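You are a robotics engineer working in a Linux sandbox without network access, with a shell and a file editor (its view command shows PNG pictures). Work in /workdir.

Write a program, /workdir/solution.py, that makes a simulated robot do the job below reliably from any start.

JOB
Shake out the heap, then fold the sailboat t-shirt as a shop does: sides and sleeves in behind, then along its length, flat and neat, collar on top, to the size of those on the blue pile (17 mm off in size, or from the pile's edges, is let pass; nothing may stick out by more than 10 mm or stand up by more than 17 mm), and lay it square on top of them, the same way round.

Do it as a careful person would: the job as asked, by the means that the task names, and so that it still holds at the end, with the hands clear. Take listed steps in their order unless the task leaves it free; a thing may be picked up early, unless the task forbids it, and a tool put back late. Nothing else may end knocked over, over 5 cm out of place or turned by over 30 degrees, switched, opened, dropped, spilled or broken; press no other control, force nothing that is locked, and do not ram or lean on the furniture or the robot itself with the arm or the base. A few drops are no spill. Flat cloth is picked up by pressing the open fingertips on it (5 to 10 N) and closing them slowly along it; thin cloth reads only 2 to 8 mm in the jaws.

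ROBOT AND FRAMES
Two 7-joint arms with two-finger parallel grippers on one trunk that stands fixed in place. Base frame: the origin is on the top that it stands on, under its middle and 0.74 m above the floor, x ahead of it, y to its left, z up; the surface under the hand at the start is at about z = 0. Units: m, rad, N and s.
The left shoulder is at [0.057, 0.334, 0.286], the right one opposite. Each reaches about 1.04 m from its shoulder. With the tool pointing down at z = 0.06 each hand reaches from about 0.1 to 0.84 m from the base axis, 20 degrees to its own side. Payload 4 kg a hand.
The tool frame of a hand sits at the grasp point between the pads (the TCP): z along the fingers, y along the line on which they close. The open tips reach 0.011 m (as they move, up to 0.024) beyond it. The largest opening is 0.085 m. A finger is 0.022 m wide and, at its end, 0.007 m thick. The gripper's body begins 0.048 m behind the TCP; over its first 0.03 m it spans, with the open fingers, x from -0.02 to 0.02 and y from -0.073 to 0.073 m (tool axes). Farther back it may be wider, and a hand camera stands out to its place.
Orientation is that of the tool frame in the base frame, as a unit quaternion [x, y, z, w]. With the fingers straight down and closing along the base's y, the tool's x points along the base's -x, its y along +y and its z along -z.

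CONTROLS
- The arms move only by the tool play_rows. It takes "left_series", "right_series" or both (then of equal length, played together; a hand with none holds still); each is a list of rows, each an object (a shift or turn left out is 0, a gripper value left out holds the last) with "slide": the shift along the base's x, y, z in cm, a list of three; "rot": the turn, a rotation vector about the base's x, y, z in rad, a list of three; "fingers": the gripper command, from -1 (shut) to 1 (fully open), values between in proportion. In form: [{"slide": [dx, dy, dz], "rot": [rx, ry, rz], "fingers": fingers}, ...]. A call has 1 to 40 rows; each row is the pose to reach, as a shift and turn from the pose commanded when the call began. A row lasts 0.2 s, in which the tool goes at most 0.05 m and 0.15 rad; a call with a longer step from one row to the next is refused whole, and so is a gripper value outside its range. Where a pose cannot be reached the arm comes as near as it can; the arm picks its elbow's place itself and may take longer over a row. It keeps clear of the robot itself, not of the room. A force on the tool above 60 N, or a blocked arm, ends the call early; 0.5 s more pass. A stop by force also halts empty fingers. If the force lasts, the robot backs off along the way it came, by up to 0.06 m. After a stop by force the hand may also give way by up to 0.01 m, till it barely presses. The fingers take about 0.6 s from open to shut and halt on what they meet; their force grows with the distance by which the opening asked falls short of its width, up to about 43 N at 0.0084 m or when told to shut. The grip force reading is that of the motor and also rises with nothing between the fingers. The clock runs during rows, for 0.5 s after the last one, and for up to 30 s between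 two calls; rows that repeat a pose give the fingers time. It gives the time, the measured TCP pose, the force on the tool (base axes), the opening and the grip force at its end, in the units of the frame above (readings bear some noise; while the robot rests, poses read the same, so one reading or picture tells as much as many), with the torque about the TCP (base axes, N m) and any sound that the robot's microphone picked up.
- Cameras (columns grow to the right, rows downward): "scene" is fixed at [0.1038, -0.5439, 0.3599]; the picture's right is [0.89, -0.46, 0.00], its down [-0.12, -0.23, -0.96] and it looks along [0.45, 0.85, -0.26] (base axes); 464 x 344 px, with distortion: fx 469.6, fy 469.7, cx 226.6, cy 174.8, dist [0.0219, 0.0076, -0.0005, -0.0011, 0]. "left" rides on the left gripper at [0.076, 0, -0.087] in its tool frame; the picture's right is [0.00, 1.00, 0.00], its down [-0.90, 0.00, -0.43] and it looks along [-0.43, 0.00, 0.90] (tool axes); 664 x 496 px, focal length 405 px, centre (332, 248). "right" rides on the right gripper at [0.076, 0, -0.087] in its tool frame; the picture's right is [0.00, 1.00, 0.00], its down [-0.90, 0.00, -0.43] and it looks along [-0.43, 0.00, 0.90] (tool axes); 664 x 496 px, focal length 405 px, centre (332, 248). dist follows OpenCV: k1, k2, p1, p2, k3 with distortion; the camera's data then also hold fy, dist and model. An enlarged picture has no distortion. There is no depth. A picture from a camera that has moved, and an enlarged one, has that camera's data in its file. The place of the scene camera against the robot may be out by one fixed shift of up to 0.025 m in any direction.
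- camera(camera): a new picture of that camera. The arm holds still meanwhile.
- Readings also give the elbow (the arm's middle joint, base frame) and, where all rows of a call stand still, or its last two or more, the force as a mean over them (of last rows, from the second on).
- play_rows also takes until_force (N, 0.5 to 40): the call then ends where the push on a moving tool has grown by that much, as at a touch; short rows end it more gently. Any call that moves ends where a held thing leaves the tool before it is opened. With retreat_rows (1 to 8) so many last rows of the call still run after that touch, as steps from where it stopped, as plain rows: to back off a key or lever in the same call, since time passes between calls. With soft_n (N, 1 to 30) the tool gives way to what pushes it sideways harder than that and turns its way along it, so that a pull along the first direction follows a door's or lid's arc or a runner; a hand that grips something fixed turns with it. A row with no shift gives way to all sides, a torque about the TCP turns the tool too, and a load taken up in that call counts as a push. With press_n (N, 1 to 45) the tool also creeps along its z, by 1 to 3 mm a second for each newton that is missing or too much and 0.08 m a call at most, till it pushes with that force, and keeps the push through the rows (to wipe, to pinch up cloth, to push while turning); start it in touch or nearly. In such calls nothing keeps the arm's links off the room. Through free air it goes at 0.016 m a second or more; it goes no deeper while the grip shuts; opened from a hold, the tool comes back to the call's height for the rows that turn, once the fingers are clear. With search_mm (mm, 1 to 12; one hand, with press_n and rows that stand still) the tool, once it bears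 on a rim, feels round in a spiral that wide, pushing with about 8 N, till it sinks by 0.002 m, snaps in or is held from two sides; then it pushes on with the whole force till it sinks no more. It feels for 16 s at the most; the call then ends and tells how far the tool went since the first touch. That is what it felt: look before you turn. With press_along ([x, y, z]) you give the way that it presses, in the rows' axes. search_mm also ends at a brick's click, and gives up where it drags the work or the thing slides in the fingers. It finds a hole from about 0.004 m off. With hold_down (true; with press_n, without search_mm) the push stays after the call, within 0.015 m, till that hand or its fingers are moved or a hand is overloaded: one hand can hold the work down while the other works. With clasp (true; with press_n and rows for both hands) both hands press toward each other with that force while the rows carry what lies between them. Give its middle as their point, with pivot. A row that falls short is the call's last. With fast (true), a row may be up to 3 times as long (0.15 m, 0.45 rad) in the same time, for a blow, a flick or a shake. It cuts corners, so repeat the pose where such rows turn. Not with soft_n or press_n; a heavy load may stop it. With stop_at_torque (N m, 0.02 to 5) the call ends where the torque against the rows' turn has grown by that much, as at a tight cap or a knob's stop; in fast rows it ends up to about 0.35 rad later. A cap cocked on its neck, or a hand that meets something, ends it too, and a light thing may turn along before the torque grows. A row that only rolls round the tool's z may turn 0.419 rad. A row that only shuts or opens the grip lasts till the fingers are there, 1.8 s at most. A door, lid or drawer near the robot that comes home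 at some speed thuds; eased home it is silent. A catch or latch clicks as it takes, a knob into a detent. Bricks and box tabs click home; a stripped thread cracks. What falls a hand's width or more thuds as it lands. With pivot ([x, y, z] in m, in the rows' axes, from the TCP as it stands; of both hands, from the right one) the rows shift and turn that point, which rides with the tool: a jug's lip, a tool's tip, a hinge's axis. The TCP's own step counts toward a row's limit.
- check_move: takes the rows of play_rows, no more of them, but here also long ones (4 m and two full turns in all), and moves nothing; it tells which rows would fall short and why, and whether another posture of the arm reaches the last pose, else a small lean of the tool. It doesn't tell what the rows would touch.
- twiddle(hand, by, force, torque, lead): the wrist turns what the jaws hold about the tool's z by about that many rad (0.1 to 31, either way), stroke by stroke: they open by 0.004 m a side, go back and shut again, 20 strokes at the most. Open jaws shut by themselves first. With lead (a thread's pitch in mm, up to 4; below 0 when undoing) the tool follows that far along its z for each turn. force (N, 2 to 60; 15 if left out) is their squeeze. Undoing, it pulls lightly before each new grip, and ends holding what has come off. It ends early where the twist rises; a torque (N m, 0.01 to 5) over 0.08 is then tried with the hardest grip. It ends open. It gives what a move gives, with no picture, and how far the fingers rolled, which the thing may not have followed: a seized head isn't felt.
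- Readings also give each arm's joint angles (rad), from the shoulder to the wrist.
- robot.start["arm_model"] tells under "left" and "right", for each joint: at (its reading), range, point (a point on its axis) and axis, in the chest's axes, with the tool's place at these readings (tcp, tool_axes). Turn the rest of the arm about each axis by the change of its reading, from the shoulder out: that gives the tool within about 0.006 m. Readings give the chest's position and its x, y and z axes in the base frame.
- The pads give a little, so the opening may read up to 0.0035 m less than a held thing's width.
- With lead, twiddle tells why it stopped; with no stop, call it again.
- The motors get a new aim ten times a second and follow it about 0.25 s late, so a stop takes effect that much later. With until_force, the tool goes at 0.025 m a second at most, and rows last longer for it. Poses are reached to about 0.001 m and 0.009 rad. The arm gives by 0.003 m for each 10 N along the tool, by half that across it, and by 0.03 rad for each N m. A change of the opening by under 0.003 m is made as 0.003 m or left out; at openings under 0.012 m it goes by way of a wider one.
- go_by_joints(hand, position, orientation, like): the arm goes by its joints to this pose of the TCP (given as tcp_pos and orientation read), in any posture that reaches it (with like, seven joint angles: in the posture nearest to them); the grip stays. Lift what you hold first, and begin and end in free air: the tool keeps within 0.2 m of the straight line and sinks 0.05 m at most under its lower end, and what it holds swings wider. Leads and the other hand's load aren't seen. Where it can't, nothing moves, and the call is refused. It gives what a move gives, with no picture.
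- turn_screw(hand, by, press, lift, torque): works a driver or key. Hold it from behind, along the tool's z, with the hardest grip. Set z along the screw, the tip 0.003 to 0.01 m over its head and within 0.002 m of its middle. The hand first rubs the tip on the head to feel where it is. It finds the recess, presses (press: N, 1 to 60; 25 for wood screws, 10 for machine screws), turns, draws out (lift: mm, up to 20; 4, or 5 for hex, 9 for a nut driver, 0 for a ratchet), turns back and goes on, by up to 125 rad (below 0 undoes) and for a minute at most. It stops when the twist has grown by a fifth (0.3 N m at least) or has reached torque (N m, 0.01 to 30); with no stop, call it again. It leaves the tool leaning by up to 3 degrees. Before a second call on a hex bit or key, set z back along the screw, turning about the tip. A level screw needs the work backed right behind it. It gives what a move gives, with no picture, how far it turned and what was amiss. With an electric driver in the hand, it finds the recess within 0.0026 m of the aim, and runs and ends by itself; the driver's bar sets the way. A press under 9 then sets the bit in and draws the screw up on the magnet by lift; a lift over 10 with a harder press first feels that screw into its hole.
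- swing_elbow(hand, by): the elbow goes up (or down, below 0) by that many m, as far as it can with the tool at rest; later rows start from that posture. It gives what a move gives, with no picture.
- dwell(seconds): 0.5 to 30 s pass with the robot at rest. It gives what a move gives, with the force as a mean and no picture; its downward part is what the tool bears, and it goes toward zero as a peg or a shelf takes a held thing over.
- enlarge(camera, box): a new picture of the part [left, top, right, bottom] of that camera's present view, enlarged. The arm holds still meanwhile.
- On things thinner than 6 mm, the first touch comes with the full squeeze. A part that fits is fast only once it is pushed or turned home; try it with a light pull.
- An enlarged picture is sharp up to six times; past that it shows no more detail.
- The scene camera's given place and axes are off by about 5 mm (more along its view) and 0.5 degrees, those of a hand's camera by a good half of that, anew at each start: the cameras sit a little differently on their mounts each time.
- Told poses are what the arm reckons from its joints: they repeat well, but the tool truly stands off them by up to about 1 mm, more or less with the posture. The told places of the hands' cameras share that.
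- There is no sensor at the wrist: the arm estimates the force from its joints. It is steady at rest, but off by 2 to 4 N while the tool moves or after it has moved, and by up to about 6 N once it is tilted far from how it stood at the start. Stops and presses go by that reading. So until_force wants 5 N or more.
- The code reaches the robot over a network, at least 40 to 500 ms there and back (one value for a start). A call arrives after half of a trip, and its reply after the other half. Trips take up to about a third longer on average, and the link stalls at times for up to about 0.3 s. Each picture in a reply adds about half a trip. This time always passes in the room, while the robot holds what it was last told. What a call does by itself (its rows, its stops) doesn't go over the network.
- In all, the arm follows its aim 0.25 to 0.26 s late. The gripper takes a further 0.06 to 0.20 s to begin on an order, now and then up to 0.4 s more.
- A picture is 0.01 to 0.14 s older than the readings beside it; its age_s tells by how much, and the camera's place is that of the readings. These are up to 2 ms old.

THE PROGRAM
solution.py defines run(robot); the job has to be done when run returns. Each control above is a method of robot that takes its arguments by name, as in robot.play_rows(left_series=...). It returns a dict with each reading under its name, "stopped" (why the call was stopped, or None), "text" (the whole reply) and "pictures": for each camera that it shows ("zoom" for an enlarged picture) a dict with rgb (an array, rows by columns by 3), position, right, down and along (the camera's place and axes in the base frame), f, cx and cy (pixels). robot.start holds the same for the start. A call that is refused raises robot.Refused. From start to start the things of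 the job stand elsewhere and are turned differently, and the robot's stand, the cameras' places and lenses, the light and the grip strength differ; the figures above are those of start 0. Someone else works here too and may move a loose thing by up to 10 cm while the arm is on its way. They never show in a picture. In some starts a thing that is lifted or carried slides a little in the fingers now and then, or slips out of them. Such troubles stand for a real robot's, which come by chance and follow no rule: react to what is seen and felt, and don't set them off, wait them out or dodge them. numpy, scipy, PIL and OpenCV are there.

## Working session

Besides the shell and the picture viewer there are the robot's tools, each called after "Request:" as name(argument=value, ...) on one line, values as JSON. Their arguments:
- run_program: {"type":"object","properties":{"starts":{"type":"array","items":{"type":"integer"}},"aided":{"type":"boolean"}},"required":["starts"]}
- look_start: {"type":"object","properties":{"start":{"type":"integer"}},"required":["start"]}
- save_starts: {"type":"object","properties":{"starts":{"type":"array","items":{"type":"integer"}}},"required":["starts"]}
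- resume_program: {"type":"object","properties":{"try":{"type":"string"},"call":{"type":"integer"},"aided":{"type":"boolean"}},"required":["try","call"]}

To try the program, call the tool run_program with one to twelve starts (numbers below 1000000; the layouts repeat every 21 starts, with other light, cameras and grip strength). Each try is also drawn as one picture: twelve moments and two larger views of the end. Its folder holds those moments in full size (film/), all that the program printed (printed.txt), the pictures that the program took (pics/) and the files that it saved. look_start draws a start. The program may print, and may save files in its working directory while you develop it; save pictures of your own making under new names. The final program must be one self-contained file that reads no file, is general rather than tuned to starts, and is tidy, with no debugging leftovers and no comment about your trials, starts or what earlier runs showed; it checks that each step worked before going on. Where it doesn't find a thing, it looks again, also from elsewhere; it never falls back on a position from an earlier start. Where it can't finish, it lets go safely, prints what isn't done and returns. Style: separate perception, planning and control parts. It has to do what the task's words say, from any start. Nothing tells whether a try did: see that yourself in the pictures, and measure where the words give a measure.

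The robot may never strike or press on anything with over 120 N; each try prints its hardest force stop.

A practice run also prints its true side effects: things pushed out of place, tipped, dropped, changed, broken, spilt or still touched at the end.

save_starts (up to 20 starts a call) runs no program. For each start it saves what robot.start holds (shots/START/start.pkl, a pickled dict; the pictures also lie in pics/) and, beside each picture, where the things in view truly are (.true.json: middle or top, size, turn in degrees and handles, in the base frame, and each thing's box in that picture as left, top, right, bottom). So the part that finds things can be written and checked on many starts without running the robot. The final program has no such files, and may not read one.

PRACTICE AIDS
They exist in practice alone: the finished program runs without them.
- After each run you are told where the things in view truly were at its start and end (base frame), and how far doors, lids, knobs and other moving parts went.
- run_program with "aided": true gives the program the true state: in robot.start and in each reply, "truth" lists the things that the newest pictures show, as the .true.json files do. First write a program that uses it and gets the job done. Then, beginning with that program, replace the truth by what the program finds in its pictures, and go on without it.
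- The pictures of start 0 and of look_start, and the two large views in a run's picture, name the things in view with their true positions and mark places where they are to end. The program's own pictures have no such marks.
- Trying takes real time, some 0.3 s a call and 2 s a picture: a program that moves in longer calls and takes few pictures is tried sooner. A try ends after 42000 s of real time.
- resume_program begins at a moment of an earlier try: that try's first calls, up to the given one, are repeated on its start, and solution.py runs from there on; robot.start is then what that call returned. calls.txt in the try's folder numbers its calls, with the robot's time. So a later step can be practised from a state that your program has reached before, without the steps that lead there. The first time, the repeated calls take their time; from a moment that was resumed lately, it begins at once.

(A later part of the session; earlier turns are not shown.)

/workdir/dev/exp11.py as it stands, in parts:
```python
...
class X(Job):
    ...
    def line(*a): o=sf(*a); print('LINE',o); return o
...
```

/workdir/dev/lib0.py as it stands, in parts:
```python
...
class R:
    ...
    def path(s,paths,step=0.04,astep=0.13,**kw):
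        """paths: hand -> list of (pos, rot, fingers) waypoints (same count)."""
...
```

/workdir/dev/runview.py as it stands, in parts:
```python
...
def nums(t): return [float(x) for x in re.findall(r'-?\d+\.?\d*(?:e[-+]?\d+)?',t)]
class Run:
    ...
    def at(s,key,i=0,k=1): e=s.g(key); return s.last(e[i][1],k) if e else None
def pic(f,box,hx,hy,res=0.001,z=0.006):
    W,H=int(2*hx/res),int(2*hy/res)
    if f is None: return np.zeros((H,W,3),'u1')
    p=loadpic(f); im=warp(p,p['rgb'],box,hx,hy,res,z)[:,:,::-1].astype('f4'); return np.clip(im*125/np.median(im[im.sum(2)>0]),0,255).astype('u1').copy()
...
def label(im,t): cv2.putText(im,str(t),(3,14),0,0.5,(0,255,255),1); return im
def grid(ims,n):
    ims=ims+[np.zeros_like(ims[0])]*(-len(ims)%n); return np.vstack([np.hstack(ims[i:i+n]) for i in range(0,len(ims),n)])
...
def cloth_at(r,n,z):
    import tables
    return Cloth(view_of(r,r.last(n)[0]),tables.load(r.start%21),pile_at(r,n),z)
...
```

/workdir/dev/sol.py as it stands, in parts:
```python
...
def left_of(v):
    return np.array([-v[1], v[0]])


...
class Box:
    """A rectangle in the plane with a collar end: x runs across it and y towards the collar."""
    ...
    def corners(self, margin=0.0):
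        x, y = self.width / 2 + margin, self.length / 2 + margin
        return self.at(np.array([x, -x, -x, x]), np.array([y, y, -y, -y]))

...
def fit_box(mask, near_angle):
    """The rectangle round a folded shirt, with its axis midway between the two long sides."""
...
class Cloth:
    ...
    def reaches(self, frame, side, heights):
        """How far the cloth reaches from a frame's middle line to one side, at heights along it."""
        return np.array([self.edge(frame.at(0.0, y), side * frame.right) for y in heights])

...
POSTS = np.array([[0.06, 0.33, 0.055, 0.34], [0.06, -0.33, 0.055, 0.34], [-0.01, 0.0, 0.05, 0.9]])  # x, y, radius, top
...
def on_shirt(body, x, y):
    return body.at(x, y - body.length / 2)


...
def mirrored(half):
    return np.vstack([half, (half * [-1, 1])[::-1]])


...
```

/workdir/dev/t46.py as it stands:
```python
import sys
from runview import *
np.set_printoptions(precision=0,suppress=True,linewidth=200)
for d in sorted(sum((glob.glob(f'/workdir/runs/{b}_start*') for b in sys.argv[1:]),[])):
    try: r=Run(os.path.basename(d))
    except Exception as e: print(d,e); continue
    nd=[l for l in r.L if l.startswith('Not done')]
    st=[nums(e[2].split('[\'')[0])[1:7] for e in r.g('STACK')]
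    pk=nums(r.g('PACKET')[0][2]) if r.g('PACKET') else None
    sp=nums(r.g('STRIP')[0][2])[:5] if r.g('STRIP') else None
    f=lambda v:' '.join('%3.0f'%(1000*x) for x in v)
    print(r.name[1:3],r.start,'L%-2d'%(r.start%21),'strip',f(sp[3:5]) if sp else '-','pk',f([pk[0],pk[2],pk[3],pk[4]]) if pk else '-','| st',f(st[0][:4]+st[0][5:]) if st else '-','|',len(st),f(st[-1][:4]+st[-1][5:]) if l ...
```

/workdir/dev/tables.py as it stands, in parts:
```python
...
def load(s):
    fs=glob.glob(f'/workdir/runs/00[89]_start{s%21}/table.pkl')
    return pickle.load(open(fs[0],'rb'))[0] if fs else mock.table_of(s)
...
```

```bash
cd /workdir/dev; ./py t46.py 018 019 020 021 022 2>&1 | cut -c1-170; cat runview.py v15.py v14.py v12.py | cut -c1-260
```

```text
18 295 L1  strip - pk - | st - | 0  a move ended early (stopped in row 8 (le 
18 296 L2  strip 176 435 pk  -5   2 183 237 | st -11  10  -1  15  13 | 2 -10  10  -0  15  10  
18 299 L5  strip 164 441 pk   6 -60 168 227 | st  -5  -2   0 -14  13 | 2  -5  -2   0 -15   7 a move fell short. 
18 300 L6  strip 177 444 pk   3 -54 186 218 | st  -5   0  10  -4  10 | 2   0   8   4  -7   9  
18 302 L8  strip 174 441 pk   3  35 177 222 | st -33  28  32 -36  10 | 2 -33  28  32 -36   7 the shirt is on the pile, but it is not  
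18 304 L10 strip 176 441 pk   1  23 185 224 | st  -5  -0  -1  -2   9 | 2  -5  -0  -1  -1   6  
18 308 L14 strip 178 445 pk  -4  33 184 221 | st  12  -9   5  -8  10 | 2  12  -9   5  -8   9  
18 309 L15 strip 182 446 pk  -8  31 185 222 | st  -7   5  -4  -3  12 | 2  -7   6  -5  -3   9  
18 310 L16 strip 181 443 pk  -4  11 183 224 | st  -1  -1  -1  -7  10 | 2  -1  -1  -1  -6   9  
18 311 L17 strip 175 442 pk   2 -34 181 236 | st  -0  -8  -6   2   9 | 2  -0  -9  -6   2   7  
18 313 L19 strip 181 444 pk  -1  67 192 230 | st  11   2  19 -25  16 | 2  11   2  19 -25  11 the shirt is on the pile, but it is not  
18 314 L20 strip 179 446 pk  -4  34 175 225 | st - | 0  a move ended early (stopped in row 24 (r 
19 315 L0  strip 175 450 pk  -4  14 185 222 | st   1  -4  -2  -5   8 | 1   
19 316 L1  strip 185 443 pk  -6  16 178 225 | st  -6  -0 -12  -0  10 | 2  -6  -0 -12  -0   7  
19 318 L3  strip 172 433 pk   6  44 185 220 | st  24 -25  -3  -6  17 | 3  13  -5   0  -7  11  
19 319 L4  strip 178 438 pk   1  79 186 228 | st  17 -16  -3  -0  11 | 1  the arms cannot make the move. 
19 320 L5  strip 169 451 pk   5 -49 166 217 | st - | 0  the shirt would not lie flat. AGAIN
19 321 L6  strip 179 438 pk  -6 -115 194 234 | st   1   4  12  -5  17 | 2   1   4  12  -3  12  
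19 322 L7  strip 177 445 pk   7 -43 187 230 | st   3   4  11 -27  18 | 1  the arms cannot make the move. 
19 323 L8  strip 178 439 pk   7   6 180 210 | st   7 -11  -5 -13  14 | 2  11 -15   3 -21  12 the shirt is on the pile, but it is not  
19 324 L9  strip 174 448 pk   0  -4 175 238 | st  -4  11  -7   3  10 | 2  -4   9  -9   4   8  
19 328 L13 strip 174 448 pk  -1 -34 176 222 | st -20   7  -6   6  11 | 1  the arms cannot make the move. 
19 334 L19 strip 173 444 pk  -5  20 174 226 | st -19   8   3  -3  13 | 4 -13  -2  -0 -10   9  
19 335 L20 strip 183 442 pk -12 293 184 210 | st   7  -0   4 -23  13 | 3   6   7  -9 -19   8 the shirt is on the pile, but it is not  
20 337 L1  strip 179 436 pk  -8  99 181 220 | st  -6   1  -6  -4   9 | 2  -5   1  -5  -4   7  
20 340 L4  strip 180 442 pk  -8  21 190 223 | st  -2   1   0 -14  20 | 3  -1  -0   2 -14  11  
20 341 L5  strip 198 441 pk   7 -205 242 245 | st - | 0  the shirt is not folded to the size of t 
20 342 L6  strip 174 443 pk  -1  42 184 224 | st   4   6   1   4  10 | 2   4   6   3   4  10  
20 343 L7  strip 187 443 pk  -3  11 192 242 | st  10  -0   4   3  11 | 2  14  -9  -2   4   7  
20 344 L8  strip 191 444 pk  -6 -21 191 229 | st   3   3  -6  -4   8 | 2   3   3  -6  -4   6  
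20 346 L10 strip 185 463 pk  -6 -42 193 222 | st   3  11  -6  -2  13 | 2   8   8  -3  -3   9  
20 347 L11 strip 181 439 pk   2  55 183 210 | st  10 -12   0  -7  10 | 2  10 -11   1  -6   9  
20 349 L13 strip 186 440 pk  -4 -51 190 215 | st  -2   9  24 -31   9 | 3   8  13  -2 -10  10 the shirt is on the pile, but it is not  
20 352 L16 strip 187 448 pk  -2  86 190 220 | st  -1   3  -7   2  10 | 2  -2   7  -7   3   8  
20 355 L19 strip 182 434 pk   1 -67 178 224 | st   8 -10  -0  -4  13 | 3   8  -9   3  -4   8  
20 356 L20 strip 174 441 pk  -7  -3 178 218 | st  -3 -10 -10 -10  12 | 3  -3 -10  -9 -10  10 the shirt is on the pile, but it is not  
21 358 L1  strip - pk - | st - | 0  the shirt would not lie flat. AGAIN
21 360 L3  strip 173 438 pk  17 130 199 242 | st   8   7  11  -6  14 | 2  12   2   7  -6  10  
21 362 L5  strip 163 445 pk  -9  20 205 228 | st   9  25  -4 -11  13 | 5  -4  61   0 -47  13 the shirt is on the pile, but it is not  
21 363 L6  strip 172 437 pk   2  72 173 226 | st  16   7   9  -1   8 | 1  the shirt is on the pile, but it is not  
21 367 L10 strip 165 446 pk  -3 -120 174 239 | st  -1  -9  19 -12  10 | 4  -7   0   1  -7   9  
21 369 L12 strip 177 436 pk   0 -113 180 193 | st - | 0  the shirt is not folded to the size of t 
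21 373 L16 strip 164 437 pk  -1 127 234 239 | st - | 0  the shirt is not folded to the size of t 
21 374 L17 strip 191 438 pk   1 -21 200 228 | st - | 0  the cloth could not be picked up. 
21 376 L19 strip 187 442 pk -10 -16 191 228 | st  33  -4  -2  19  14 | 4  36  -4  -1  17   9 the shirt is on the pile, but it is not  
21 377 L20 strip - pk - | st - | 0  the shirt would not lie flat. AGAIN
21 383 L5  strip 158 446 pk  -4 -97 181 236 | st  10  16   9 -16  18 | 4  32  -9  14 -33   8 the shirt is on the pile, but it is not  
21 384 L6  strip 183 440 pk   4  56 194 218 | st  10   6   4  -5  17 | 2   6  -1   6  -2   9  
22 400 L1  strip 179 427 pk  -2 -24 182 203 | st   8  -2  13 -10   7 | 1   
22 402 L3  strip 179 445 pk - | st - | 0   AGAIN
22 404 L5  strip 182 445 pk  -8   9 209 239 | st  29  -6   9  -9  12 | 4   9   1   6 -10   7  
22 405 L6  strip 186 443 pk  -4   2 199 231 | st  19   6   0  -2  10 | 2  23  -2   5  -1   8 the shirt would not lie flat. AGAIN
22 406 L7  strip 182 444 pk - | st - | 0  no free way for the arms was found. AGAIN
22 409 L10 strip 173 444 pk   6   5 193 226 | st  13 -15  -3  -4  14 | 3  14 -17  -3  -3   9  
22 410 L11 strip 187 447 pk  -6  81 198 231 | st   9  -3   3  -1  10 | 2   9  -4   4  -1   9  AGAIN
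22 411 L12 strip 181 448 pk -10 122 183 213 | st  -2  -9  -3   1   8 | 1   AGAIN
22 416 L17 strip 183 443 pk  -6 100 177 229 | st - | 0  the shirt would not lie flat. AGAIN
22 418 L19 strip 195 451 pk  -8  11 187 228 | st   6   2  -0  -9   9 | 2   5   2   0  -9   8  
22 419 L20 strip 190 454 pk  -0  16 192 234 | st  -8   2  -5  -3  13 | 2  -8   2  -5  -2   8  
22 426 L6  strip 172 435 pk  -1  45 183 217 | st  22 -17   5   3  12 | 4  21  -5  -4   8   9 a side is not folded in. AGAIN
import re,sys,glob,os,numpy as np,cv2
from sol import *
from stereo import warp,truepile,heights,show
from top import loadpic
def nums(t): return [float(x) for x in re.findall(r'-?\d+\.?\d*(?:e[-+]?\d+)?',t)]
class Run:
    def __init__(s,name):
        s.name=name; s.dir=f'/workdir/runs/{name}'; s.L=open(s.dir+'/log.txt').read().split('\n'); s.start=int(name.split('start')[-1])
        s.zoom={}; fs=sorted(glob.glob(s.dir+'/pics/*zoom.png'),key=lambda f:int(os.path.basename(f).split('_')[0])); ns=[int(l.split()[0][1:]) for l in s.L if l.startswith('#') and ' enlarge ' in l]
        s.zoom=dict(zip(ns,fs)); s.ev=[]; n=0
        for l in s.L:
            if l.startswith('#'): n=int(l.split()[0][1:])
            elif l and l.split()[0].isupper(): s.ev.append((l.split()[0],n,l))
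        g=lambda k:[e for e in s.ev if e[0]==k]; s.g=g
        if g('SITE'): v=nums(g('SITE')[0][2]); s.site=Box(v[:2],v[2],0.32,0.44)
        if g('BODY'): b=nums(g('BODY')[0][2]); s.body=Box(s.site.at(b[0],b[1]),s.site.angle+b[2],b[3],b[4])
        s.pile=truepile(s.start)
    def last(s,n,k=1): return [s.zoom[m] for m in sorted(s.zoom) if m<=n][-k:]
    def at(s,key,i=0,k=1): e=s.g(key); return s.last(e[i][1],k) if e else None
def pic(f,box,hx,hy,res=0.001,z=0.006):
    W,H=int(2*hx/res),int(2*hy/res)
    if f is None: return np.zeros((H,W,3),'u1')
    p=loadpic(f); im=warp(p,p['rgb'],box,hx,hy,res,z)[:,:,::-1].astype('f4'); return np.clip(im*125/np.median(im[im.sum(2)>0]),0,255).astype('u1').copy()
def mark(im,hx,hy,res,x,y0,y1,col=(255,255,255)):
    P=lambda a,b:(int(round((a+hx)/res)),int(round((hy-b)/res))); cv2.rectangle(im,P(-x,y1),P(x,y0),col,1); return im
def label(im,t): cv2.putText(im,str(t),(3,14),0,0.5,(0,255,255),1); return im
def grid(ims,n):
    ims=ims+[np.zeros_like(ims[0])]*(-len(ims)%n); return np.vstack([np.hstack(ims[i:i+n]) for i in range(0,len(ims),n)])
def view_of(r,f):
    if not hasattr(r,'wood'):
        fs=sorted(glob.glob(r.dir+'/pics/*.png'),key=lambda f:int(os.path.basename(f).split('_')[0])); fs=[f for f in fs if int(os.path.basename(f).split('_')[0])>0]
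        r.wood={h:View(loadpic([f for f in fs if h in os.path.basename(f)][0])).wood_colour() for h in HANDS}
        r.hand=dict(zip(r.zoom.values(),[re.search("'camera': '(\\w+)",l).group(1) for l in r.L if l.startswith('#') and ' enlarge ' in l]))
    return View(loadpic(f)).balance(r.wood[r.hand[f]])
def pile_at(r,n):
    p=nums([x for x in r.g('PILE') if x[1]<=n][-1][2]); return Box(p[1:3],*p[3:7])
def cloth_at(r,n,z):
    import tables
    return Cloth(view_of(r,r.last(n)[0]),tables.load(r.start%21),pile_at(r,n),z)
if __name__=='__main__':
    b,what=sys.argv[1:3]; R=[Run(f'{b}_start{s}') for s in sys.argv[3:]]; ims=[]
    for r in R:
        if what=='flat' and r.g('BODY'): ims.append(label(pic(r.at('BODY')[0],r.body,0.26,0.25,0.0015),r.start))
        if what=='strip' and r.g('STRIP'): ims.append(label(mark(pic(r.at('STRIP')[0],r.body,0.14,0.25,0.001,0.01),0.14,0.25,0.001,0.0945,-0.22,0.22),r.start))
        if what=='packet' and r.g('PACKET'): ims.append(label(mark(pic(r.at('PACKET')[0],Box(r.body.at(0,0.107),r.body.angle,0,0),0.14,0.15,0.0008,0.014),0.14,0.15,0.0008,0.0945,-0.1145,0.1145),r.start))
        if what in('final','first') and r.g('STACK'): ims.append(label(mark(pic(r.at('STACK',-1 if what=='final' else 0,2)[0],r.pile,0.14,0.16,0.0008,0.056),0.14,0.16,0.0008,0.0945,-0.1145,0.1145),r.start))
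    cv2.imwrite('/workdir/view/a.png',grid(ims,{'strip':6}.get(what,5 if len(ims) in(5,9,10) else 4)))
import sys
from runview import *
b=sys.argv[1]; rows=[]
for s in sys.argv[2:]:
    r=Run(f'{b}_start{s}'); n0=r.g('BODY')[0][1]; n1=r.g('STRIP')[0][1]; ims=[]
    seen=[e[1] for e in r.g('SEEN') if n0<=e[1]<=n1][:4]
    for n in seen:
        box=Box(r.body.at(0,0.10),r.body.angle,0,0); hx,hy,res=0.245,0.14,0.0013
        im=pic(r.last(n)[0],box,hx,hy,res,0.006)
        pl=[x for x in r.g('PLAN') if x[1]>=n][0][2]; v=[nums(t) for t in re.findall(r'array\(\[([^\]]*)\]',pl)]
        P=lambda a:(int((a[0]+hx)/res),int((hy-a[1])/res))
        for k,p in enumerate(v):
            q=box.local(np.array(p[:2])); d=box.local(box.centre+along(p[3]+np.pi/2))*(0.004 if k%2 else 0.018); c=(0,0,255) if k<2 else (0,255,0)
            cv2.line(im,P(q-d),P(q+d),c,1); cv2.circle(im,P(q+d),3,c,1); cv2.circle(im,P(q-d),3,c,1)
        ims.append(label(im,f'{s} db{pl.split()[2]} '+' '.join(re.findall(r'float64\(([^)]*)',pl))))
    rows.append(np.hstack(ims+[ims[0]*0]*(4-len(ims))))
cv2.imwrite('/workdir/view/a.png',np.vstack(rows))
import sys
from runview import *
b=sys.argv[1]; rows=[[],[],[]]
def frame(r):
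    body=r.body
    for s in r.g('SLID')[:1]: w=nums(s[2]); body=Box(body.at(w[1],w[2]),body.angle+w[3],0,0)
    v=nums(r.g('STRIP')[0][2]); return Box(body.at(v[0],v[1]),body.angle+v[2],v[3],v[4])
def planned(r,after,im,box,hx,hy,res,end=False):
    pl=[x for x in r.g('PLAN') if x[1]>=after][0][2]; v=[nums(t) for t in re.findall(r'array\(\[([^\]]*)\]',pl)]
    for p,c in zip((v[1],v[3]) if end else (v[0],v[2]),((0,0,255),(0,255,0))):
        q=box.local(np.array(p[:2])); P=lambda a:(int((a[0]+hx)/res),int((hy-a[1])/res))
        d=box.local(box.centre+along(p[3]+np.pi/2))*(0.004 if end else 0.0255); cv2.line(im,P(q-d),P(q+d),c,1); cv2.circle(im,P(q+d),3,c,1); cv2.circle(im,P(q-d),3,c,1)
    return [x for x in r.g('JAWS') if x[1]>=after][0][2][5:]
res=0.0007 if len(sys.argv)<=6 else 0.0011
for s in sys.argv[2:]:
    r=Run(f'{b}_start{s}'); st=frame(r); e=r.g('STRIP')[0]
    box=Box(st.at(0,0.13),st.angle,0,0); im=pic(r.at('STRIP')[0],box,0.125,0.11,res,0.008); t=planned(r,e[1],im,box,0.125,0.11,res); rows[0].append(label(im,f'{s} {t}'))
    box=Box(st.at(0,-0.175),st.angle,0,0); im=pic(r.at('PACKET')[0],box,0.125,0.135,res,0.016); planned(r,e[1],im,box,0.125,0.135,res,True)
    rows[1].append(mark(im,0.125,0.135,res,st.width/2,0.175-st.length/2,0.14))
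    if r.g('STACK'):
        p=nums([x for x in r.g('PILE') if x[1]<r.g('STACK')[0][1]][-1][2]); pile=Box(p[1:3],p[3]+np.pi,0,0)
        rows[2].append(mark(pic(r.at('STACK',0,2)[0],pile,0.125,0.135,res,0.059),0.125,0.135,res,0.0945,-0.1145,0.1145))
    else: rows[2].append(rows[1][-1]*0)
cv2.imwrite('/workdir/view/a.png',np.vstack([np.hstack(x) for x in rows]))
import sys
from runview import *
ims=[]
for d in sorted(sum((glob.glob(f'/workdir/runs/{b}_start*') for b in sys.argv[1:]),[])):
    try: r=Run(os.path.basename(d))
    except Exception: continue
    if not r.g('STACK') or not r.at('STACK',-1,2): continue
    p=nums([x for x in r.g('PILE') if x[1]<r.g('STACK')[0][1]][-1][2]); pile=Box(p[1:3],p[3],0,0); res=0.0011
    ims.append(label(mark(pic(r.at('STACK',-1,2)[0],pile,0.125,0.14,res,0.059),0.125,0.14,res,0.0945,-0.1145,0.1145),r.name[1:3]+' '+str(r.start)+' L%d'%(r.start%21)))
cv2.imwrite('/workdir/view/a.png',grid(ims,7))
```

```bash
cd /workdir/dev; ls ../runs/022_start404/pics | wc -l; ls ../keep; ./py v14.py 022 404 405 410 416 2>&1 | tail -3
```

```text
114
022_start400
022_start402
022_start404
022_start405
022_start406
022_start409
022_start410
022_start411
022_start416
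022_start418
022_start419
022_start426
024_start463
024_start465
024_start468
024_start469
024_start470
024_start473
024_start474
024_start475
024_start479
024_start480
024_start495
024_start501
```

View /workdir/view/a.png

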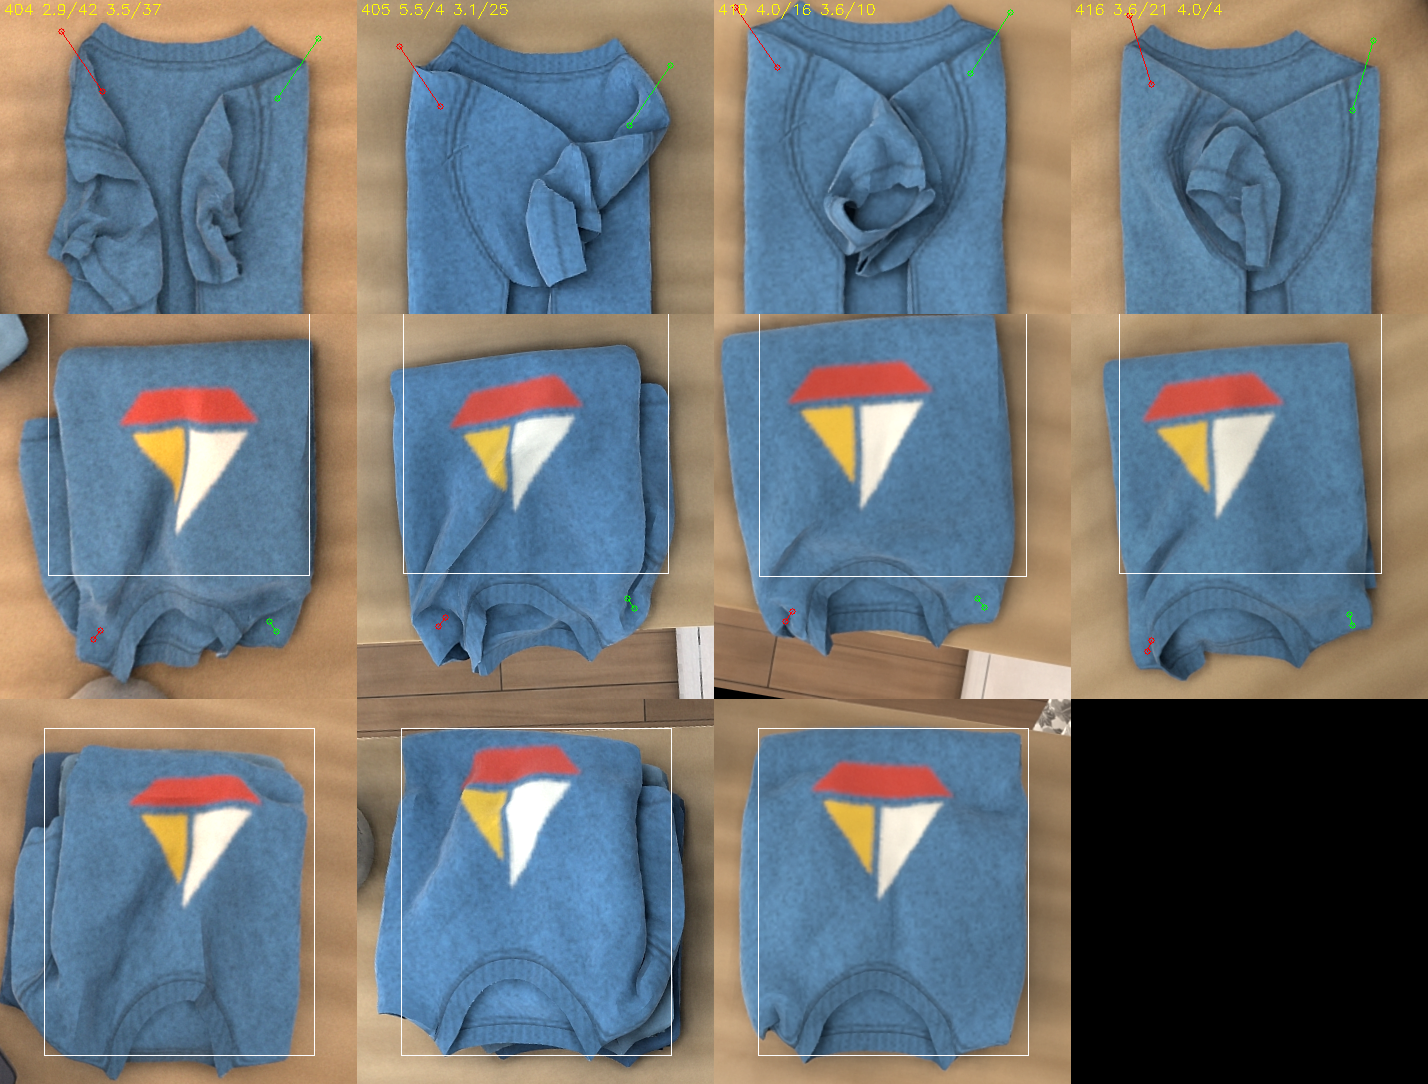

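```bash
cd /workdir/dev; ./py v15.py 022 404 405 426 402 406 2>&1 | tail -3
```

```text
(no output)
```

View /workdir/view/a.png

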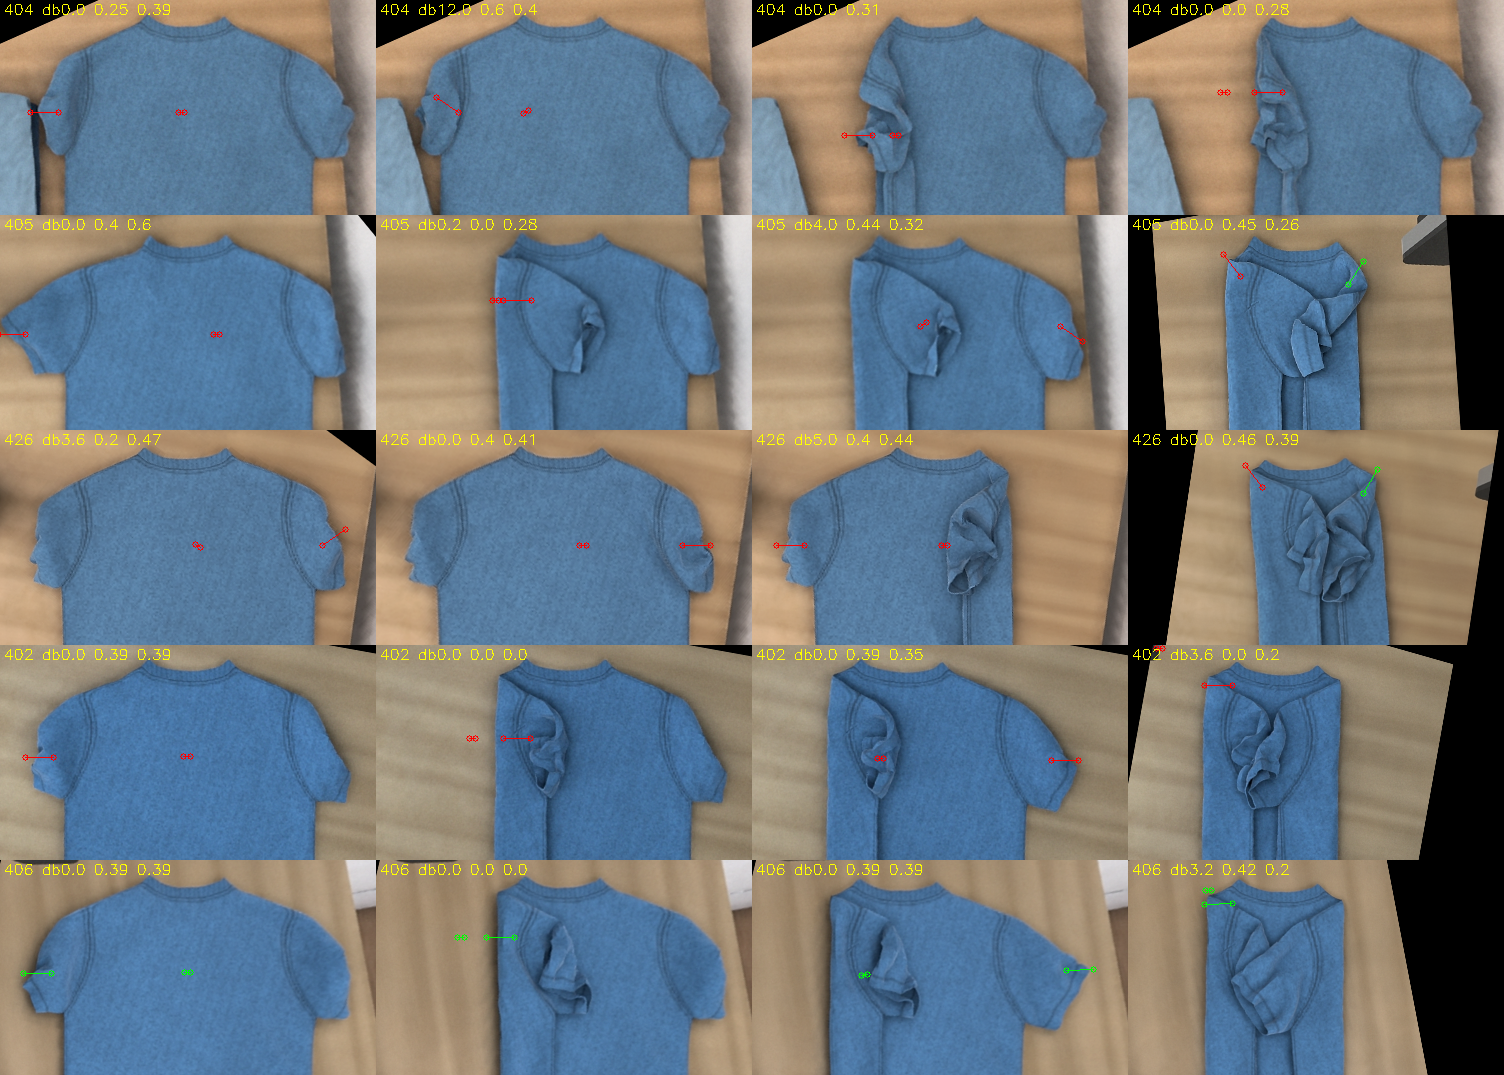

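```bash
cd /workdir/runs; tail -22 022_start406/log.txt | cut -c1-330; echo; grep -n "Not done" -B14 024_start463/log.txt | cut -c1-300
```

```text
JAWS 2.1/38 4.7/10
#219 check_move n=40 {} real=9 t=None !! left hand would fall short: row 14, 15 (row 14: the arm would meet the other arm; short by 0.01 m and 0.105 rad; another posture of the arm reaches the last pose)
right hand would fall short: row 14, 15 (row 14: the arm would meet the other arm; short by 0.009 m and 0.052 rad; another posture of the arm reaches the last pose)
#220 play_rows n=12 {} real=95 t=400.4 l:[0.683, -0.208, 0.298] w=0.0021 g=38.0 F=[-1.3, 0.2, -0.3] q=[1.0, 1.0, 0.2, 0.6, 0.6, 1.1, 2.0] e=[0.26, 0.04, 0.51] r:[0.458, -0.046, 0.307] w=0.0040 g=6.3 F=[2.3, 1.7, -0.2] q=[0.5, 0.5, 0.0, 1.3, -0.2, 1.5, -1.1] e=[0.23, -0.24, 0.66]
#221 play_rows n=34 {} real=33 t=401.5 l:[0.685, -0.201, 0.312] w=0.0021 g=38.4 F=[-2.2, 0.7, -1.2] q=[0.9, 0.9, 0.1, 0.7, 0.5, 1.0, 1.9] e=[0.26, 0.06, 0.54] r:[0.453, -0.051, 0.318] w=0.0040 g=6.9 F=[0.9, -0.5, -0.9] q=[0.5, 0.5, 0.0, 1.2, -0.2, 1.5, -1.0] e=[0.22, -0.24, 0.66] !! left hand out of reach, approached as far as t
Backing off: a move fell short.
#222 check_move n=6 {} real=4 t=None
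#223 play_rows n=6 {} real=63 t=403.7 l:[0.686, -0.2, 0.107] w=0.0021 g=37.9 F=[-1.5, 0.6, 0.1] q=[1.0, 1.1, 0.3, 1.0, 0.6, 0.6, 1.6] e=[0.26, 0.01, 0.47] r:[0.454, -0.052, 0.114] w=0.0040 g=6.8 F=[2.1, 1.4, 0.7] q=[0.5, 0.7, 0.0, 1.6, -0.2, 0.9, -0.9] e=[0.28, -0.21, 0.62]
#224 play_rows n=2 {} real=43 t=405.1 l:[0.686, -0.2, 0.107] w=0.0401 g=0.0 F=[-1.5, 0.5, 0.3] q=[1.0, 1.1, 0.3, 1.0, 0.6, 0.6, 1.6] e=[0.26, 0.01, 0.47] r:[0.454, -0.051, 0.114] w=0.0401 g=0.1 F=[2.1, 1.4, 0.4] q=[0.5, 0.7, 0.0, 1.6, -0.2, 0.9, -0.9] e=[0.28, -0.21, 0.62]
#225 check_move n=3 {} real=4 t=None
#226 play_rows n=3 {} real=10 t=407.2 l:[0.686, -0.2, 0.195] w=0.0401 g=0.1 F=[-0.8, 1.1, 1.4] q=[1.0, 1.0, 0.2, 0.9, 0.6, 0.7, 1.7] e=[0.26, 0.04, 0.52] r:[0.453, -0.052, 0.204] w=0.0401 g=0.0 F=[1.6, 0.8, -0.4] q=[0.5, 0.5, 0.0, 1.5, -0.2, 1.2, -1.0] e=[0.25, -0.23, 0.65]
DID False 226 10:40:52
#227 check_move n=23 {} real=6 t=None
#228 play_rows n=23 {} real=19 t=412.4 l:[0.541, -0.058, 0.273] w=0.0851 g=0.0 F=[0.7, -2.1, -2.5] q=[0.7, 0.5, -0.1, 1.3, 0.3, 1.0, 1.9] e=[0.23, 0.19, 0.65] r:[0.552, 0.055, 0.355] w=0.0851 g=0.0 F=[0.5, 1.4, -1.2] q=[0.6, 0.7, 0.1, 0.6, -0.3, 1.7, -1.4] e=[0.29, -0.17, 0.59] !! the right forearm leant on something, up to 183 
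#229 check_move n=14 {} real=3 t=None
#230 play_rows n=14 {} real=9 t=415.5 l:[0.566, -0.047, 0.367] w=0.0851 g=0.0 F=[-12.8, -61.2, 4.9] q=[0.8, 0.5, -0.1, 1.2, 0.5, 1.1, 1.6] e=[0.2, 0.19, 0.66] r:[0.586, 0.041, 0.44] w=0.0804 g=0.1 F=[13.3, 58.7, -3.0] q=[0.6, 0.7, 0.3, 0.6, -0.4, 1.7, -1.7] e=[0.28, -0.19, 0.62] !! the right forearm leant on something, up to 201
#231 check_move n=14 {} real=3 t=None
#232 play_rows n=14 {} real=7 t=418.4 l:[0.587, -0.049, 0.363] w=0.0851 g=0.0 F=[-1.2, -1.6, 2.2] q=[0.9, 0.6, 0.0, 1.0, 0.5, 1.3, 1.6] e=[0.22, 0.15, 0.63] r:[0.603, 0.017, 0.454] w=0.0851 g=0.0 F=[1.3, 0.1, 0.0] q=[0.5, 0.7, 0.2, 0.5, -0.4, 1.7, -1.8] e=[0.29, -0.22, 0.62] !! left hand out of reach, approached as far as the ar
#233 check_move n=16 {} real=1 t=None
#234 play_rows n=16 {} real=8 t=420.4 l:[0.537, -0.035, 0.34] w=0.0851 g=0.0 F=[0.5, -0.2, 5.0] q=[0.9, 0.5, 0.1, 1.3, 0.5, 1.1, 1.2] e=[0.18, 0.18, 0.66] r:[0.548, 0.051, 0.427] w=0.0851 g=0.0 F=[0.3, 2.3, 0.2] q=[0.6, 0.5, 0.2, 1.0, -0.5, 1.4, -1.7] e=[0.23, -0.23, 0.66] !! the right forearm leant on something, up to 6 N / har
Not done: no free way for the arms was found.
done 10:41:50

141-#124 check_move n=15 {} real=2 t=None !! right hand would fall short: row 1, 2, 3, 4, 5, 6, 7, 8, 9, 10, 11, 12, 13, 14, 15 (row 1: joint 4 at its end (1 is at the shoulder); short by 0.004 m and 0.035 rad; no clear posture reaches the last pose from here; it does with the tool turned by [-0.122
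142-#125 swing_elbow n=0 {'hand': 'right', 'by': 0.023879236194938352} real=4 t=229.5 r:[0.269, -0.32, 0.14] w=0.0365 g=0.0 F=[0.7, -1.5, -1.7] q=[-0.2, 0.2, -0.9, 2.5, 0.8, 0.7, -0.2] e=[0.12, -0.35, 0.7] !! right hand out of reach, approached as far as the arm can: row 1
143-#126 check_move n=15 {} real=2 t=None !! right hand would fall short: row 1, 2, 3, 4, 5, 6, 7, 8, 9, 10, 11, 12, 13, 14, 15 (row 1: joint 4 at its end (1 is at the shoulder); short by 0.004 m and 0.035 rad; no clear posture reaches the last pose from here; it does with the tool turned by [-0.122
144-#127 check_move n=17 {} real=1 t=None !! right hand would fall short: row 1, 2, 3, 4, 5, 6, 7, 8, 9, 10, 11, 12, 13, 14, 15, 16, 17 (row 1: joint 4 at its end (1 is at the shoulder); short by 0.01 m and 0.052 rad; no clear posture reaches the last pose from here; it does with the tool turned by 
145-#128 swing_elbow n=0 {'hand': 'right', 'by': 0.023879236194938352} real=2 t=231.3 r:[0.269, -0.32, 0.14] w=0.0365 g=0.1 F=[0.7, -1.5, -1.8] q=[-0.2, 0.2, -0.9, 2.5, 0.8, 0.7, -0.2] e=[0.12, -0.35, 0.7] !! right hand out of reach, approached as far as the arm can: row 1
146-#129 check_move n=17 {} real=1 t=None !! right hand would fall short: row 1, 2, 3, 4, 5, 6, 7, 8, 9, 10, 11, 12, 13, 14, 15, 16, 17 (row 1: joint 4 at its end (1 is at the shoulder); short by 0.01 m and 0.052 rad; no clear posture reaches the last pose from here; it does with the tool turned by 
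147-#130 check_move n=16 {} real=1 t=None !! right hand would fall short: row 1, 2, 3, 4, 5, 6, 7, 8, 9, 10, 11, 12, 13, 14, 15, 16 (row 1: joint 4 at its end (1 is at the shoulder); short by 0.01 m and 0.052 rad; no clear posture reaches the last pose from here; it does with the tool turned by [-0.
148-#131 swing_elbow n=0 {'hand': 'right', 'by': 0.023879236194938352} real=2 t=233.1 r:[0.269, -0.32, 0.14] w=0.0365 g=0.0 F=[0.7, -1.5, -1.8] q=[-0.2, 0.2, -0.9, 2.5, 0.8, 0.7, -0.2] e=[0.12, -0.35, 0.7] !! right hand out of reach, approached as far as the arm can: row 1
149-#132 check_move n=16 {} real=2 t=None !! right hand would fall short: row 1, 2, 3, 4, 5, 6, 7, 8, 9, 10, 11, 12, 13, 14, 15, 16 (row 1: joint 4 at its end (1 is at the shoulder); short by 0.01 m and 0.052 rad; no clear posture reaches the last pose from here; it does with the tool turned by [-0.
150-#133 check_move n=17 {} real=1 t=None !! right hand would fall short: row 1, 2, 3, 4, 5, 6, 7, 8, 9, 10, 11, 12, 13, 14, 15, 16, 17 (row 1: joint 4 at its end (1 is at the shoulder); short by 0.004 m and 0.035 rad; no clear posture reaches the last pose from here; it does with the tool turned by
151-#134 swing_elbow n=0 {'hand': 'right', 'by': 0.023879236194938352} real=2 t=234.8 r:[0.269, -0.32, 0.14] w=0.0365 g=0.0 F=[0.8, -1.5, -1.7] q=[-0.2, 0.2, -0.9, 2.5, 0.8, 0.7, -0.2] e=[0.12, -0.35, 0.7] !! right hand out of reach, approached as far as the arm can: row 1
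152-#135 check_move n=17 {} real=2 t=None !! right hand would fall short: row 1, 2, 3, 4, 5, 6, 7, 8, 9, 10, 11, 12, 13, 14, 15, 16, 17 (row 1: joint 4 at its end (1 is at the shoulder); short by 0.004 m and 0.035 rad; no clear posture reaches the last pose from here; it does with the tool turned by
153-#136 check_move n=2 {} real=1 t=None
154-#137 play_rows n=2 {} real=4 t=237.0 l:[0.202, -0.025, 0.323] w=0.0355 g=0.1 F=[-0.6, -1.2, -0.3] q=[0.8, 0.1, -0.3, 1.8, -0.1, 1.1, -0.9] e=[0.08, 0.32, 0.71] r:[0.269, -0.32, 0.202] w=0.0365 g=0.2 F=[-0.7, -0.5, -4.3] q=[-0.4, -0.1, -0.8, 2.4, 0.4, 0.8, 0.4] e=[0.0, -0.31, 0.7]
155:Not done: the arms cannot make the move.
```

```bash
cd /workdir/runs; grep -h "press_n" 022_start418/log.txt | tail -3 | cut -c1-400; grep -h "^STACK" 022_start418/log.txt; cat ../dev/logger.py | head -40
```

```text
#122 play_rows n=9 {'press_n': 8.5, 'press_along': [0, 0, -1]} real=113 t=245.7 l:[0.492, 0.137, 0.026] w=0.0185 g=0.8 F=[1.7, 4.4, 12.4] q=[0.4, 0.7, -0.0, 1.9, -0.2, 0.4, 0.1] e=[0.32, 0.24, 0.6] r:[0.583, -0.004, 0.029] w=0.0175 g=1.0 F=[-0.3, 0.6, 10.8] q=[0.7, 1.1, 0.4, 1.0, -0.4, 1.2, -1.8] e=[0.35, -0.1, 0.48]
#152 play_rows n=10 {'press_n': 8.5, 'press_along': [0, 0, -1]} real=93 t=291.7 l:[0.405, -0.137, 0.028] w=0.0180 g=2.1 F=[5.1, 2.0, 10.2] q=[0.7, 1.0, -0.1, 1.3, -0.3, 0.9, 0.8] e=[0.33, 0.11, 0.52] r:[0.296, -0.027, 0.028] w=0.0175 g=2.0 F=[0.2, 5.1, 11.9] q=[0.9, 0.8, -0.2, 1.8, 0.4, 0.9, 1.5] e=[0.24, -0.1, 0.59]
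#172 play_rows n=3 {'press_n': 10.0, 'press_along': [0, 0, -1]} real=42 t=322.0 r:[0.227, 0.276, 0.091] w=0.0205 g=0.0 F=[-0.2, -0.2, 1.9] q=[1.1, 1.0, -0.3, 0.9, 0.0, 1.3, 1.9] e=[0.23, -0.01, 0.51]
STACK 165 [ 0.006  0.002 -0.    -0.009] 0.074 0.009 []
STACK 182 [ 0.005  0.002  0.    -0.009] 0.073 0.008 []
import sys,time,os,numpy as np
class Logged:
    """Wraps the robot: logs each call to log.txt and keeps the newest truth."""
    def __init__(s,robot):
        s._r=robot; s.start=robot.start; s.Refused=robot.Refused; s.truth=robot.start.get('truth'); s.n=0
    def shirt(s): return s._shirt
    def __getattr__(s,name):
        def call(**k):
            t=time.time(); s.n+=1
            try: o=getattr(s._r,name)(**k)
            except Exception as e: print(f'#{s.n} {name} REFUSED {e}',flush=True); raise
            s.truth=o.get('truth') or s.truth
            for x in o.get('truth') or []:
                if 'sail' in x['name']: s._shirt=x
            opts={a:b for a,b in k.items() if not a.endswith('series') and a not in('position','orientation','like')}
            rows=len(k.get('left_series') or k.get('right_series') or [])
            line=f"#{s.n} {name} n={rows} {opts} real={time.time()-t:.0f} t={o.get('t')}"
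            if 'left_tcp_pos' in o:
                for h in('left','right'):
                    if h+'_series' in k or k.get('hand')==h: line+=f" {h[0]}:{np.round(o[h+'_tcp_pos'],3).tolist()} w={o[h+'_gripper_width']:.4f} g={o[h+'_gripper_force']} F={o[h+'_ft_force']} q={np.round(o[h+'_joint angles'],1).tolist()} e={np.round(o[h+'_elbow'],2).tolist()}"
                extra=[l for l in o['text'].split('\n') if l and not l.startswith(('t:','left_','right_','chest','left joints','right joints'))]
                if extra: line+=' !! '+' / '.join(extra)
            if name=='check_move' and 'every row' not in o['text']: line+=' !! '+o['text']
            print(line,flush=True)
            return o
        return call
```

```bash
cd /workdir/dev; cat > v19.py <<'E'
import sys,tables
from runview import *
ims=[]
for name in sys.argv[1:]:
    r=Run(name); t=tables.load(r.start%21); im=np.full((420,560,3),255,'u1'); P=lambda p:np.round(np.c_[280-np.atleast_2d(p)[:,1]*400,390-np.atleast_2d(p)[:,0]*400]).astype('i4')
    cv2.fillPoly(im,[P(t.corners)],(170,205,230))
    for w in t.walls:
        c=w[:2]*w[2]; cv2.polylines(im,[P(np.array([c+left_of(w[:2]),c-left_of(w[:2])]))],False,(0,0,0),3)
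    for p in POSTS: cv2.circle(im,tuple(int(v) for v in P(p[:2])[0]),int(p[2]*400),(90,90,90),-1)
    pl=[nums(e[2]) for e in r.g('PILE')]
    for k,c in ((0,(200,200,0)),(-1,(255,0,0))):
        b=Box(pl[k][1:3],*pl[k][3:7]); cv2.polylines(im,[P(b.corners())],True,c,2); cv2.line(im,*[tuple(int(v) for v in q) for q in P(np.array([b.centre,b.at(0,0.11)]))],c,1)
    SH=mirrored(np.array([[0.161,0],[0.158,0.25],[0.2,0.25],[0.232,0.32],[0.19,0.365],[0.125,0.398],[0.052,0.437]]))
    cv2.polylines(im,[P(on_shirt(r.site,*SH.T))],True,(0,0,255),2)
    cv2.putText(im,f"{name} L{r.start%21} db "+' '.join(e[2].split()[2] for e in r.g('PLAN')[:9]),(3,14),0,0.45,(0,0,0),1); ims.append(im)
cv2.imwrite('/workdir/view/a.png',grid(ims,3))
E
./py v19.py 022_start400 022_start404 022_start405 022_start418 022_start419 021_start373
```

```text
(no output)
```

View /workdir/view/a.png

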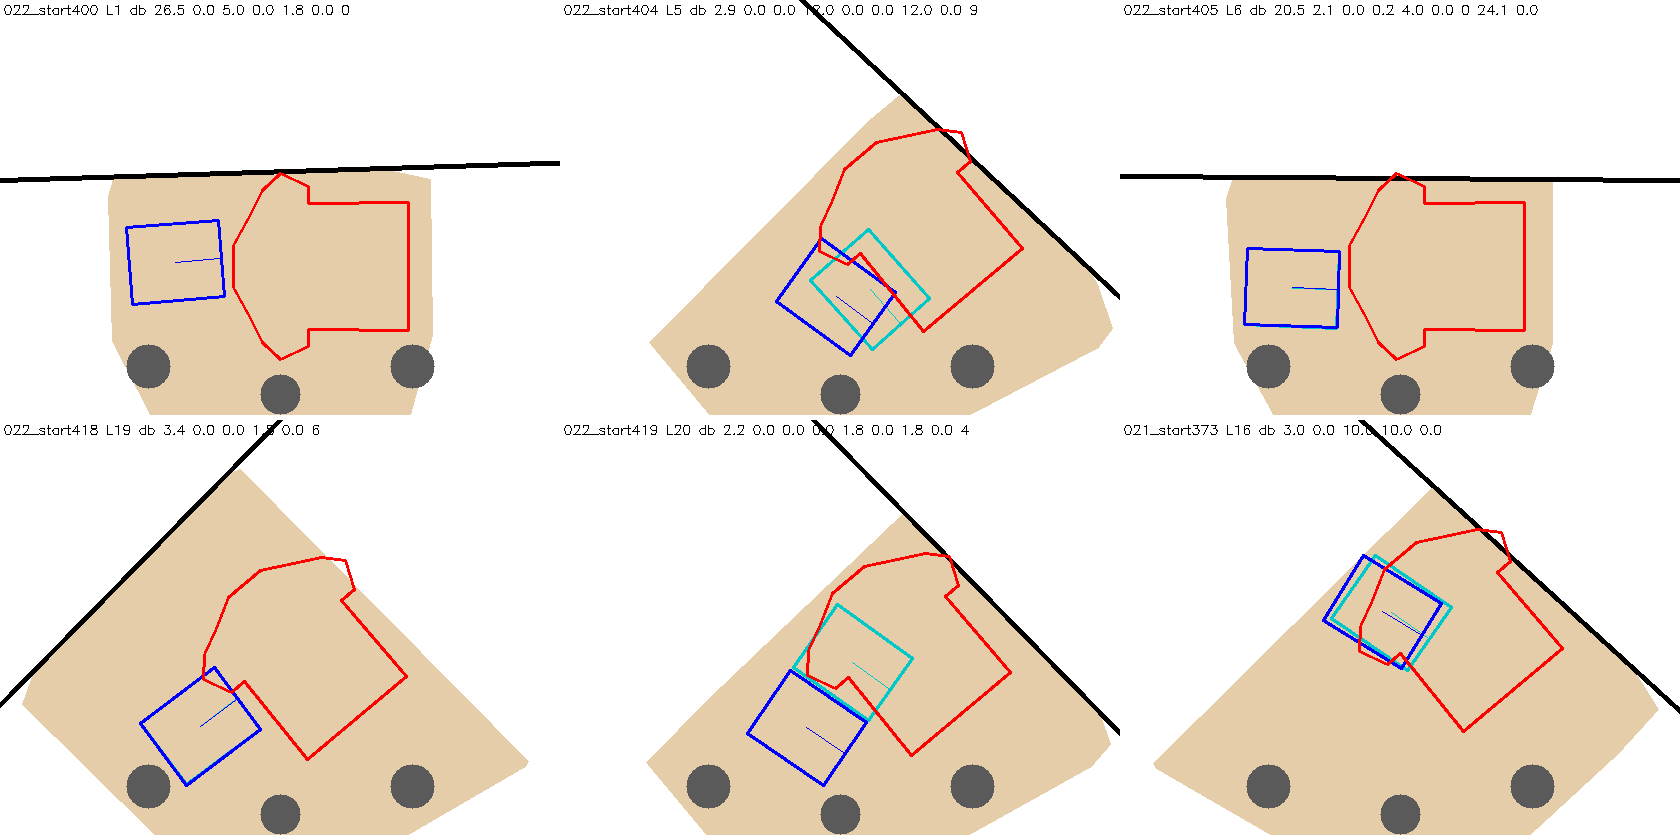

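```bash
cd /workdir/dev; cat > t48.py <<'E'
import sys
from runview import *
np.set_printoptions(precision=0,suppress=True,linewidth=200)
ims=[]
for d in sorted(glob.glob('/workdir/runs/02[24]_start*')):
    try:
        r=Run(os.path.basename(d)); e=r.g('STRIP')[0]; c=cloth_at(r,e[1],0.008); st=fit_box(c.mask,r.body.angle)
    except Exception as x: print(d,x); continue
    out=[]
    for side in (-1,1):
        line=np.median(c.reaches(st,side,np.linspace(0.0,0.12,7)))
        out.append(1000*(line-c.reaches(st,side,st.length/2-np.array([0.025,0.035,0.05,0.07]))))
    print(r.name,'L%-2d'%(r.start%21),*out)
    ims.append(label(pic(r.at('STRIP')[0],Box(st.at(0,0.13),st.angle,0,0),0.115,0.105,0.001,0.008),r.start))
cv2.imwrite('/workdir/view/a.png',grid(ims,6))
E
./py t48.py
```

```text
022_start400 L1  [-2. -6. -6. -9.] [ 2. -3. -6. -5.]
022_start402 L3  [6. 4. 3. 0.] [-1. -3. -3. -2.]
022_start404 L5  [6. 3. 4. 1.] [ 0. -3. -3. -2.]
022_start405 L6  [16.  4.  1. -1.] [ 11.   2.  -8. -11.]
022_start406 L7  [2. 1. 2. 2.] [ 6.  0. -1.  0.]
/workdir/runs/022_start409 list index out of range
022_start410 L11 [5. 5. 5. 3.] [ 2.  0. -3. -3.]
022_start411 L12 [6. 6. 4. 2.] [ 3.  0. -3. -5.]
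022_start416 L17 [-2. -2. -3. -3.] [ 7. -7. -6. -6.]
022_start418 L19 [ 1.  0. -2. -4.] [ 11.   0. -14.  -9.]
022_start419 L20 [-1.  0.  0.  2.] [10.  8.  6. -1.]
022_start426 L6  [-2. -2. -3. -3.] [9. 4. 7. 3.]
/workdir/runs/024_start463 list index out of range
024_start465 L3  [ 0. -2. -3. -3.] [ 7.  2. -1.  0.]
024_start468 L6  [9. 5. 4. 2.] [19. 13. 10.  7.]
024_start469 L7  [1. 2. 0. 1.] [-4. -7. -7. -5.]
024_start470 L8  [-2. -5. -4. -4.] [-8. -8. -8. -6.]
024_start473 L11 [7. 6. 5. 1.] [ 2. -6. -7. -5.]
024_start474 L12 [3. 1. 1. 0.] [-1. -1. -1. -2.]
024_start475 L13 [6. 4. 3. 3.] [  1. -10.  -8. -10.]
024_start479 L17 [ 0. -1. -3. -4.] [-2. -6. -5. -5.]
024_start480 L18 [-2. -2. -3. -4.] [-1. -6. -4. -3.]
024_start495 L12 [1. 2. 0. 0.] [ 3. -3. -3. -3.]
024_start501 L18 [-2. -2. -3. -2.] [ 2.  0. -1.  0.]
```

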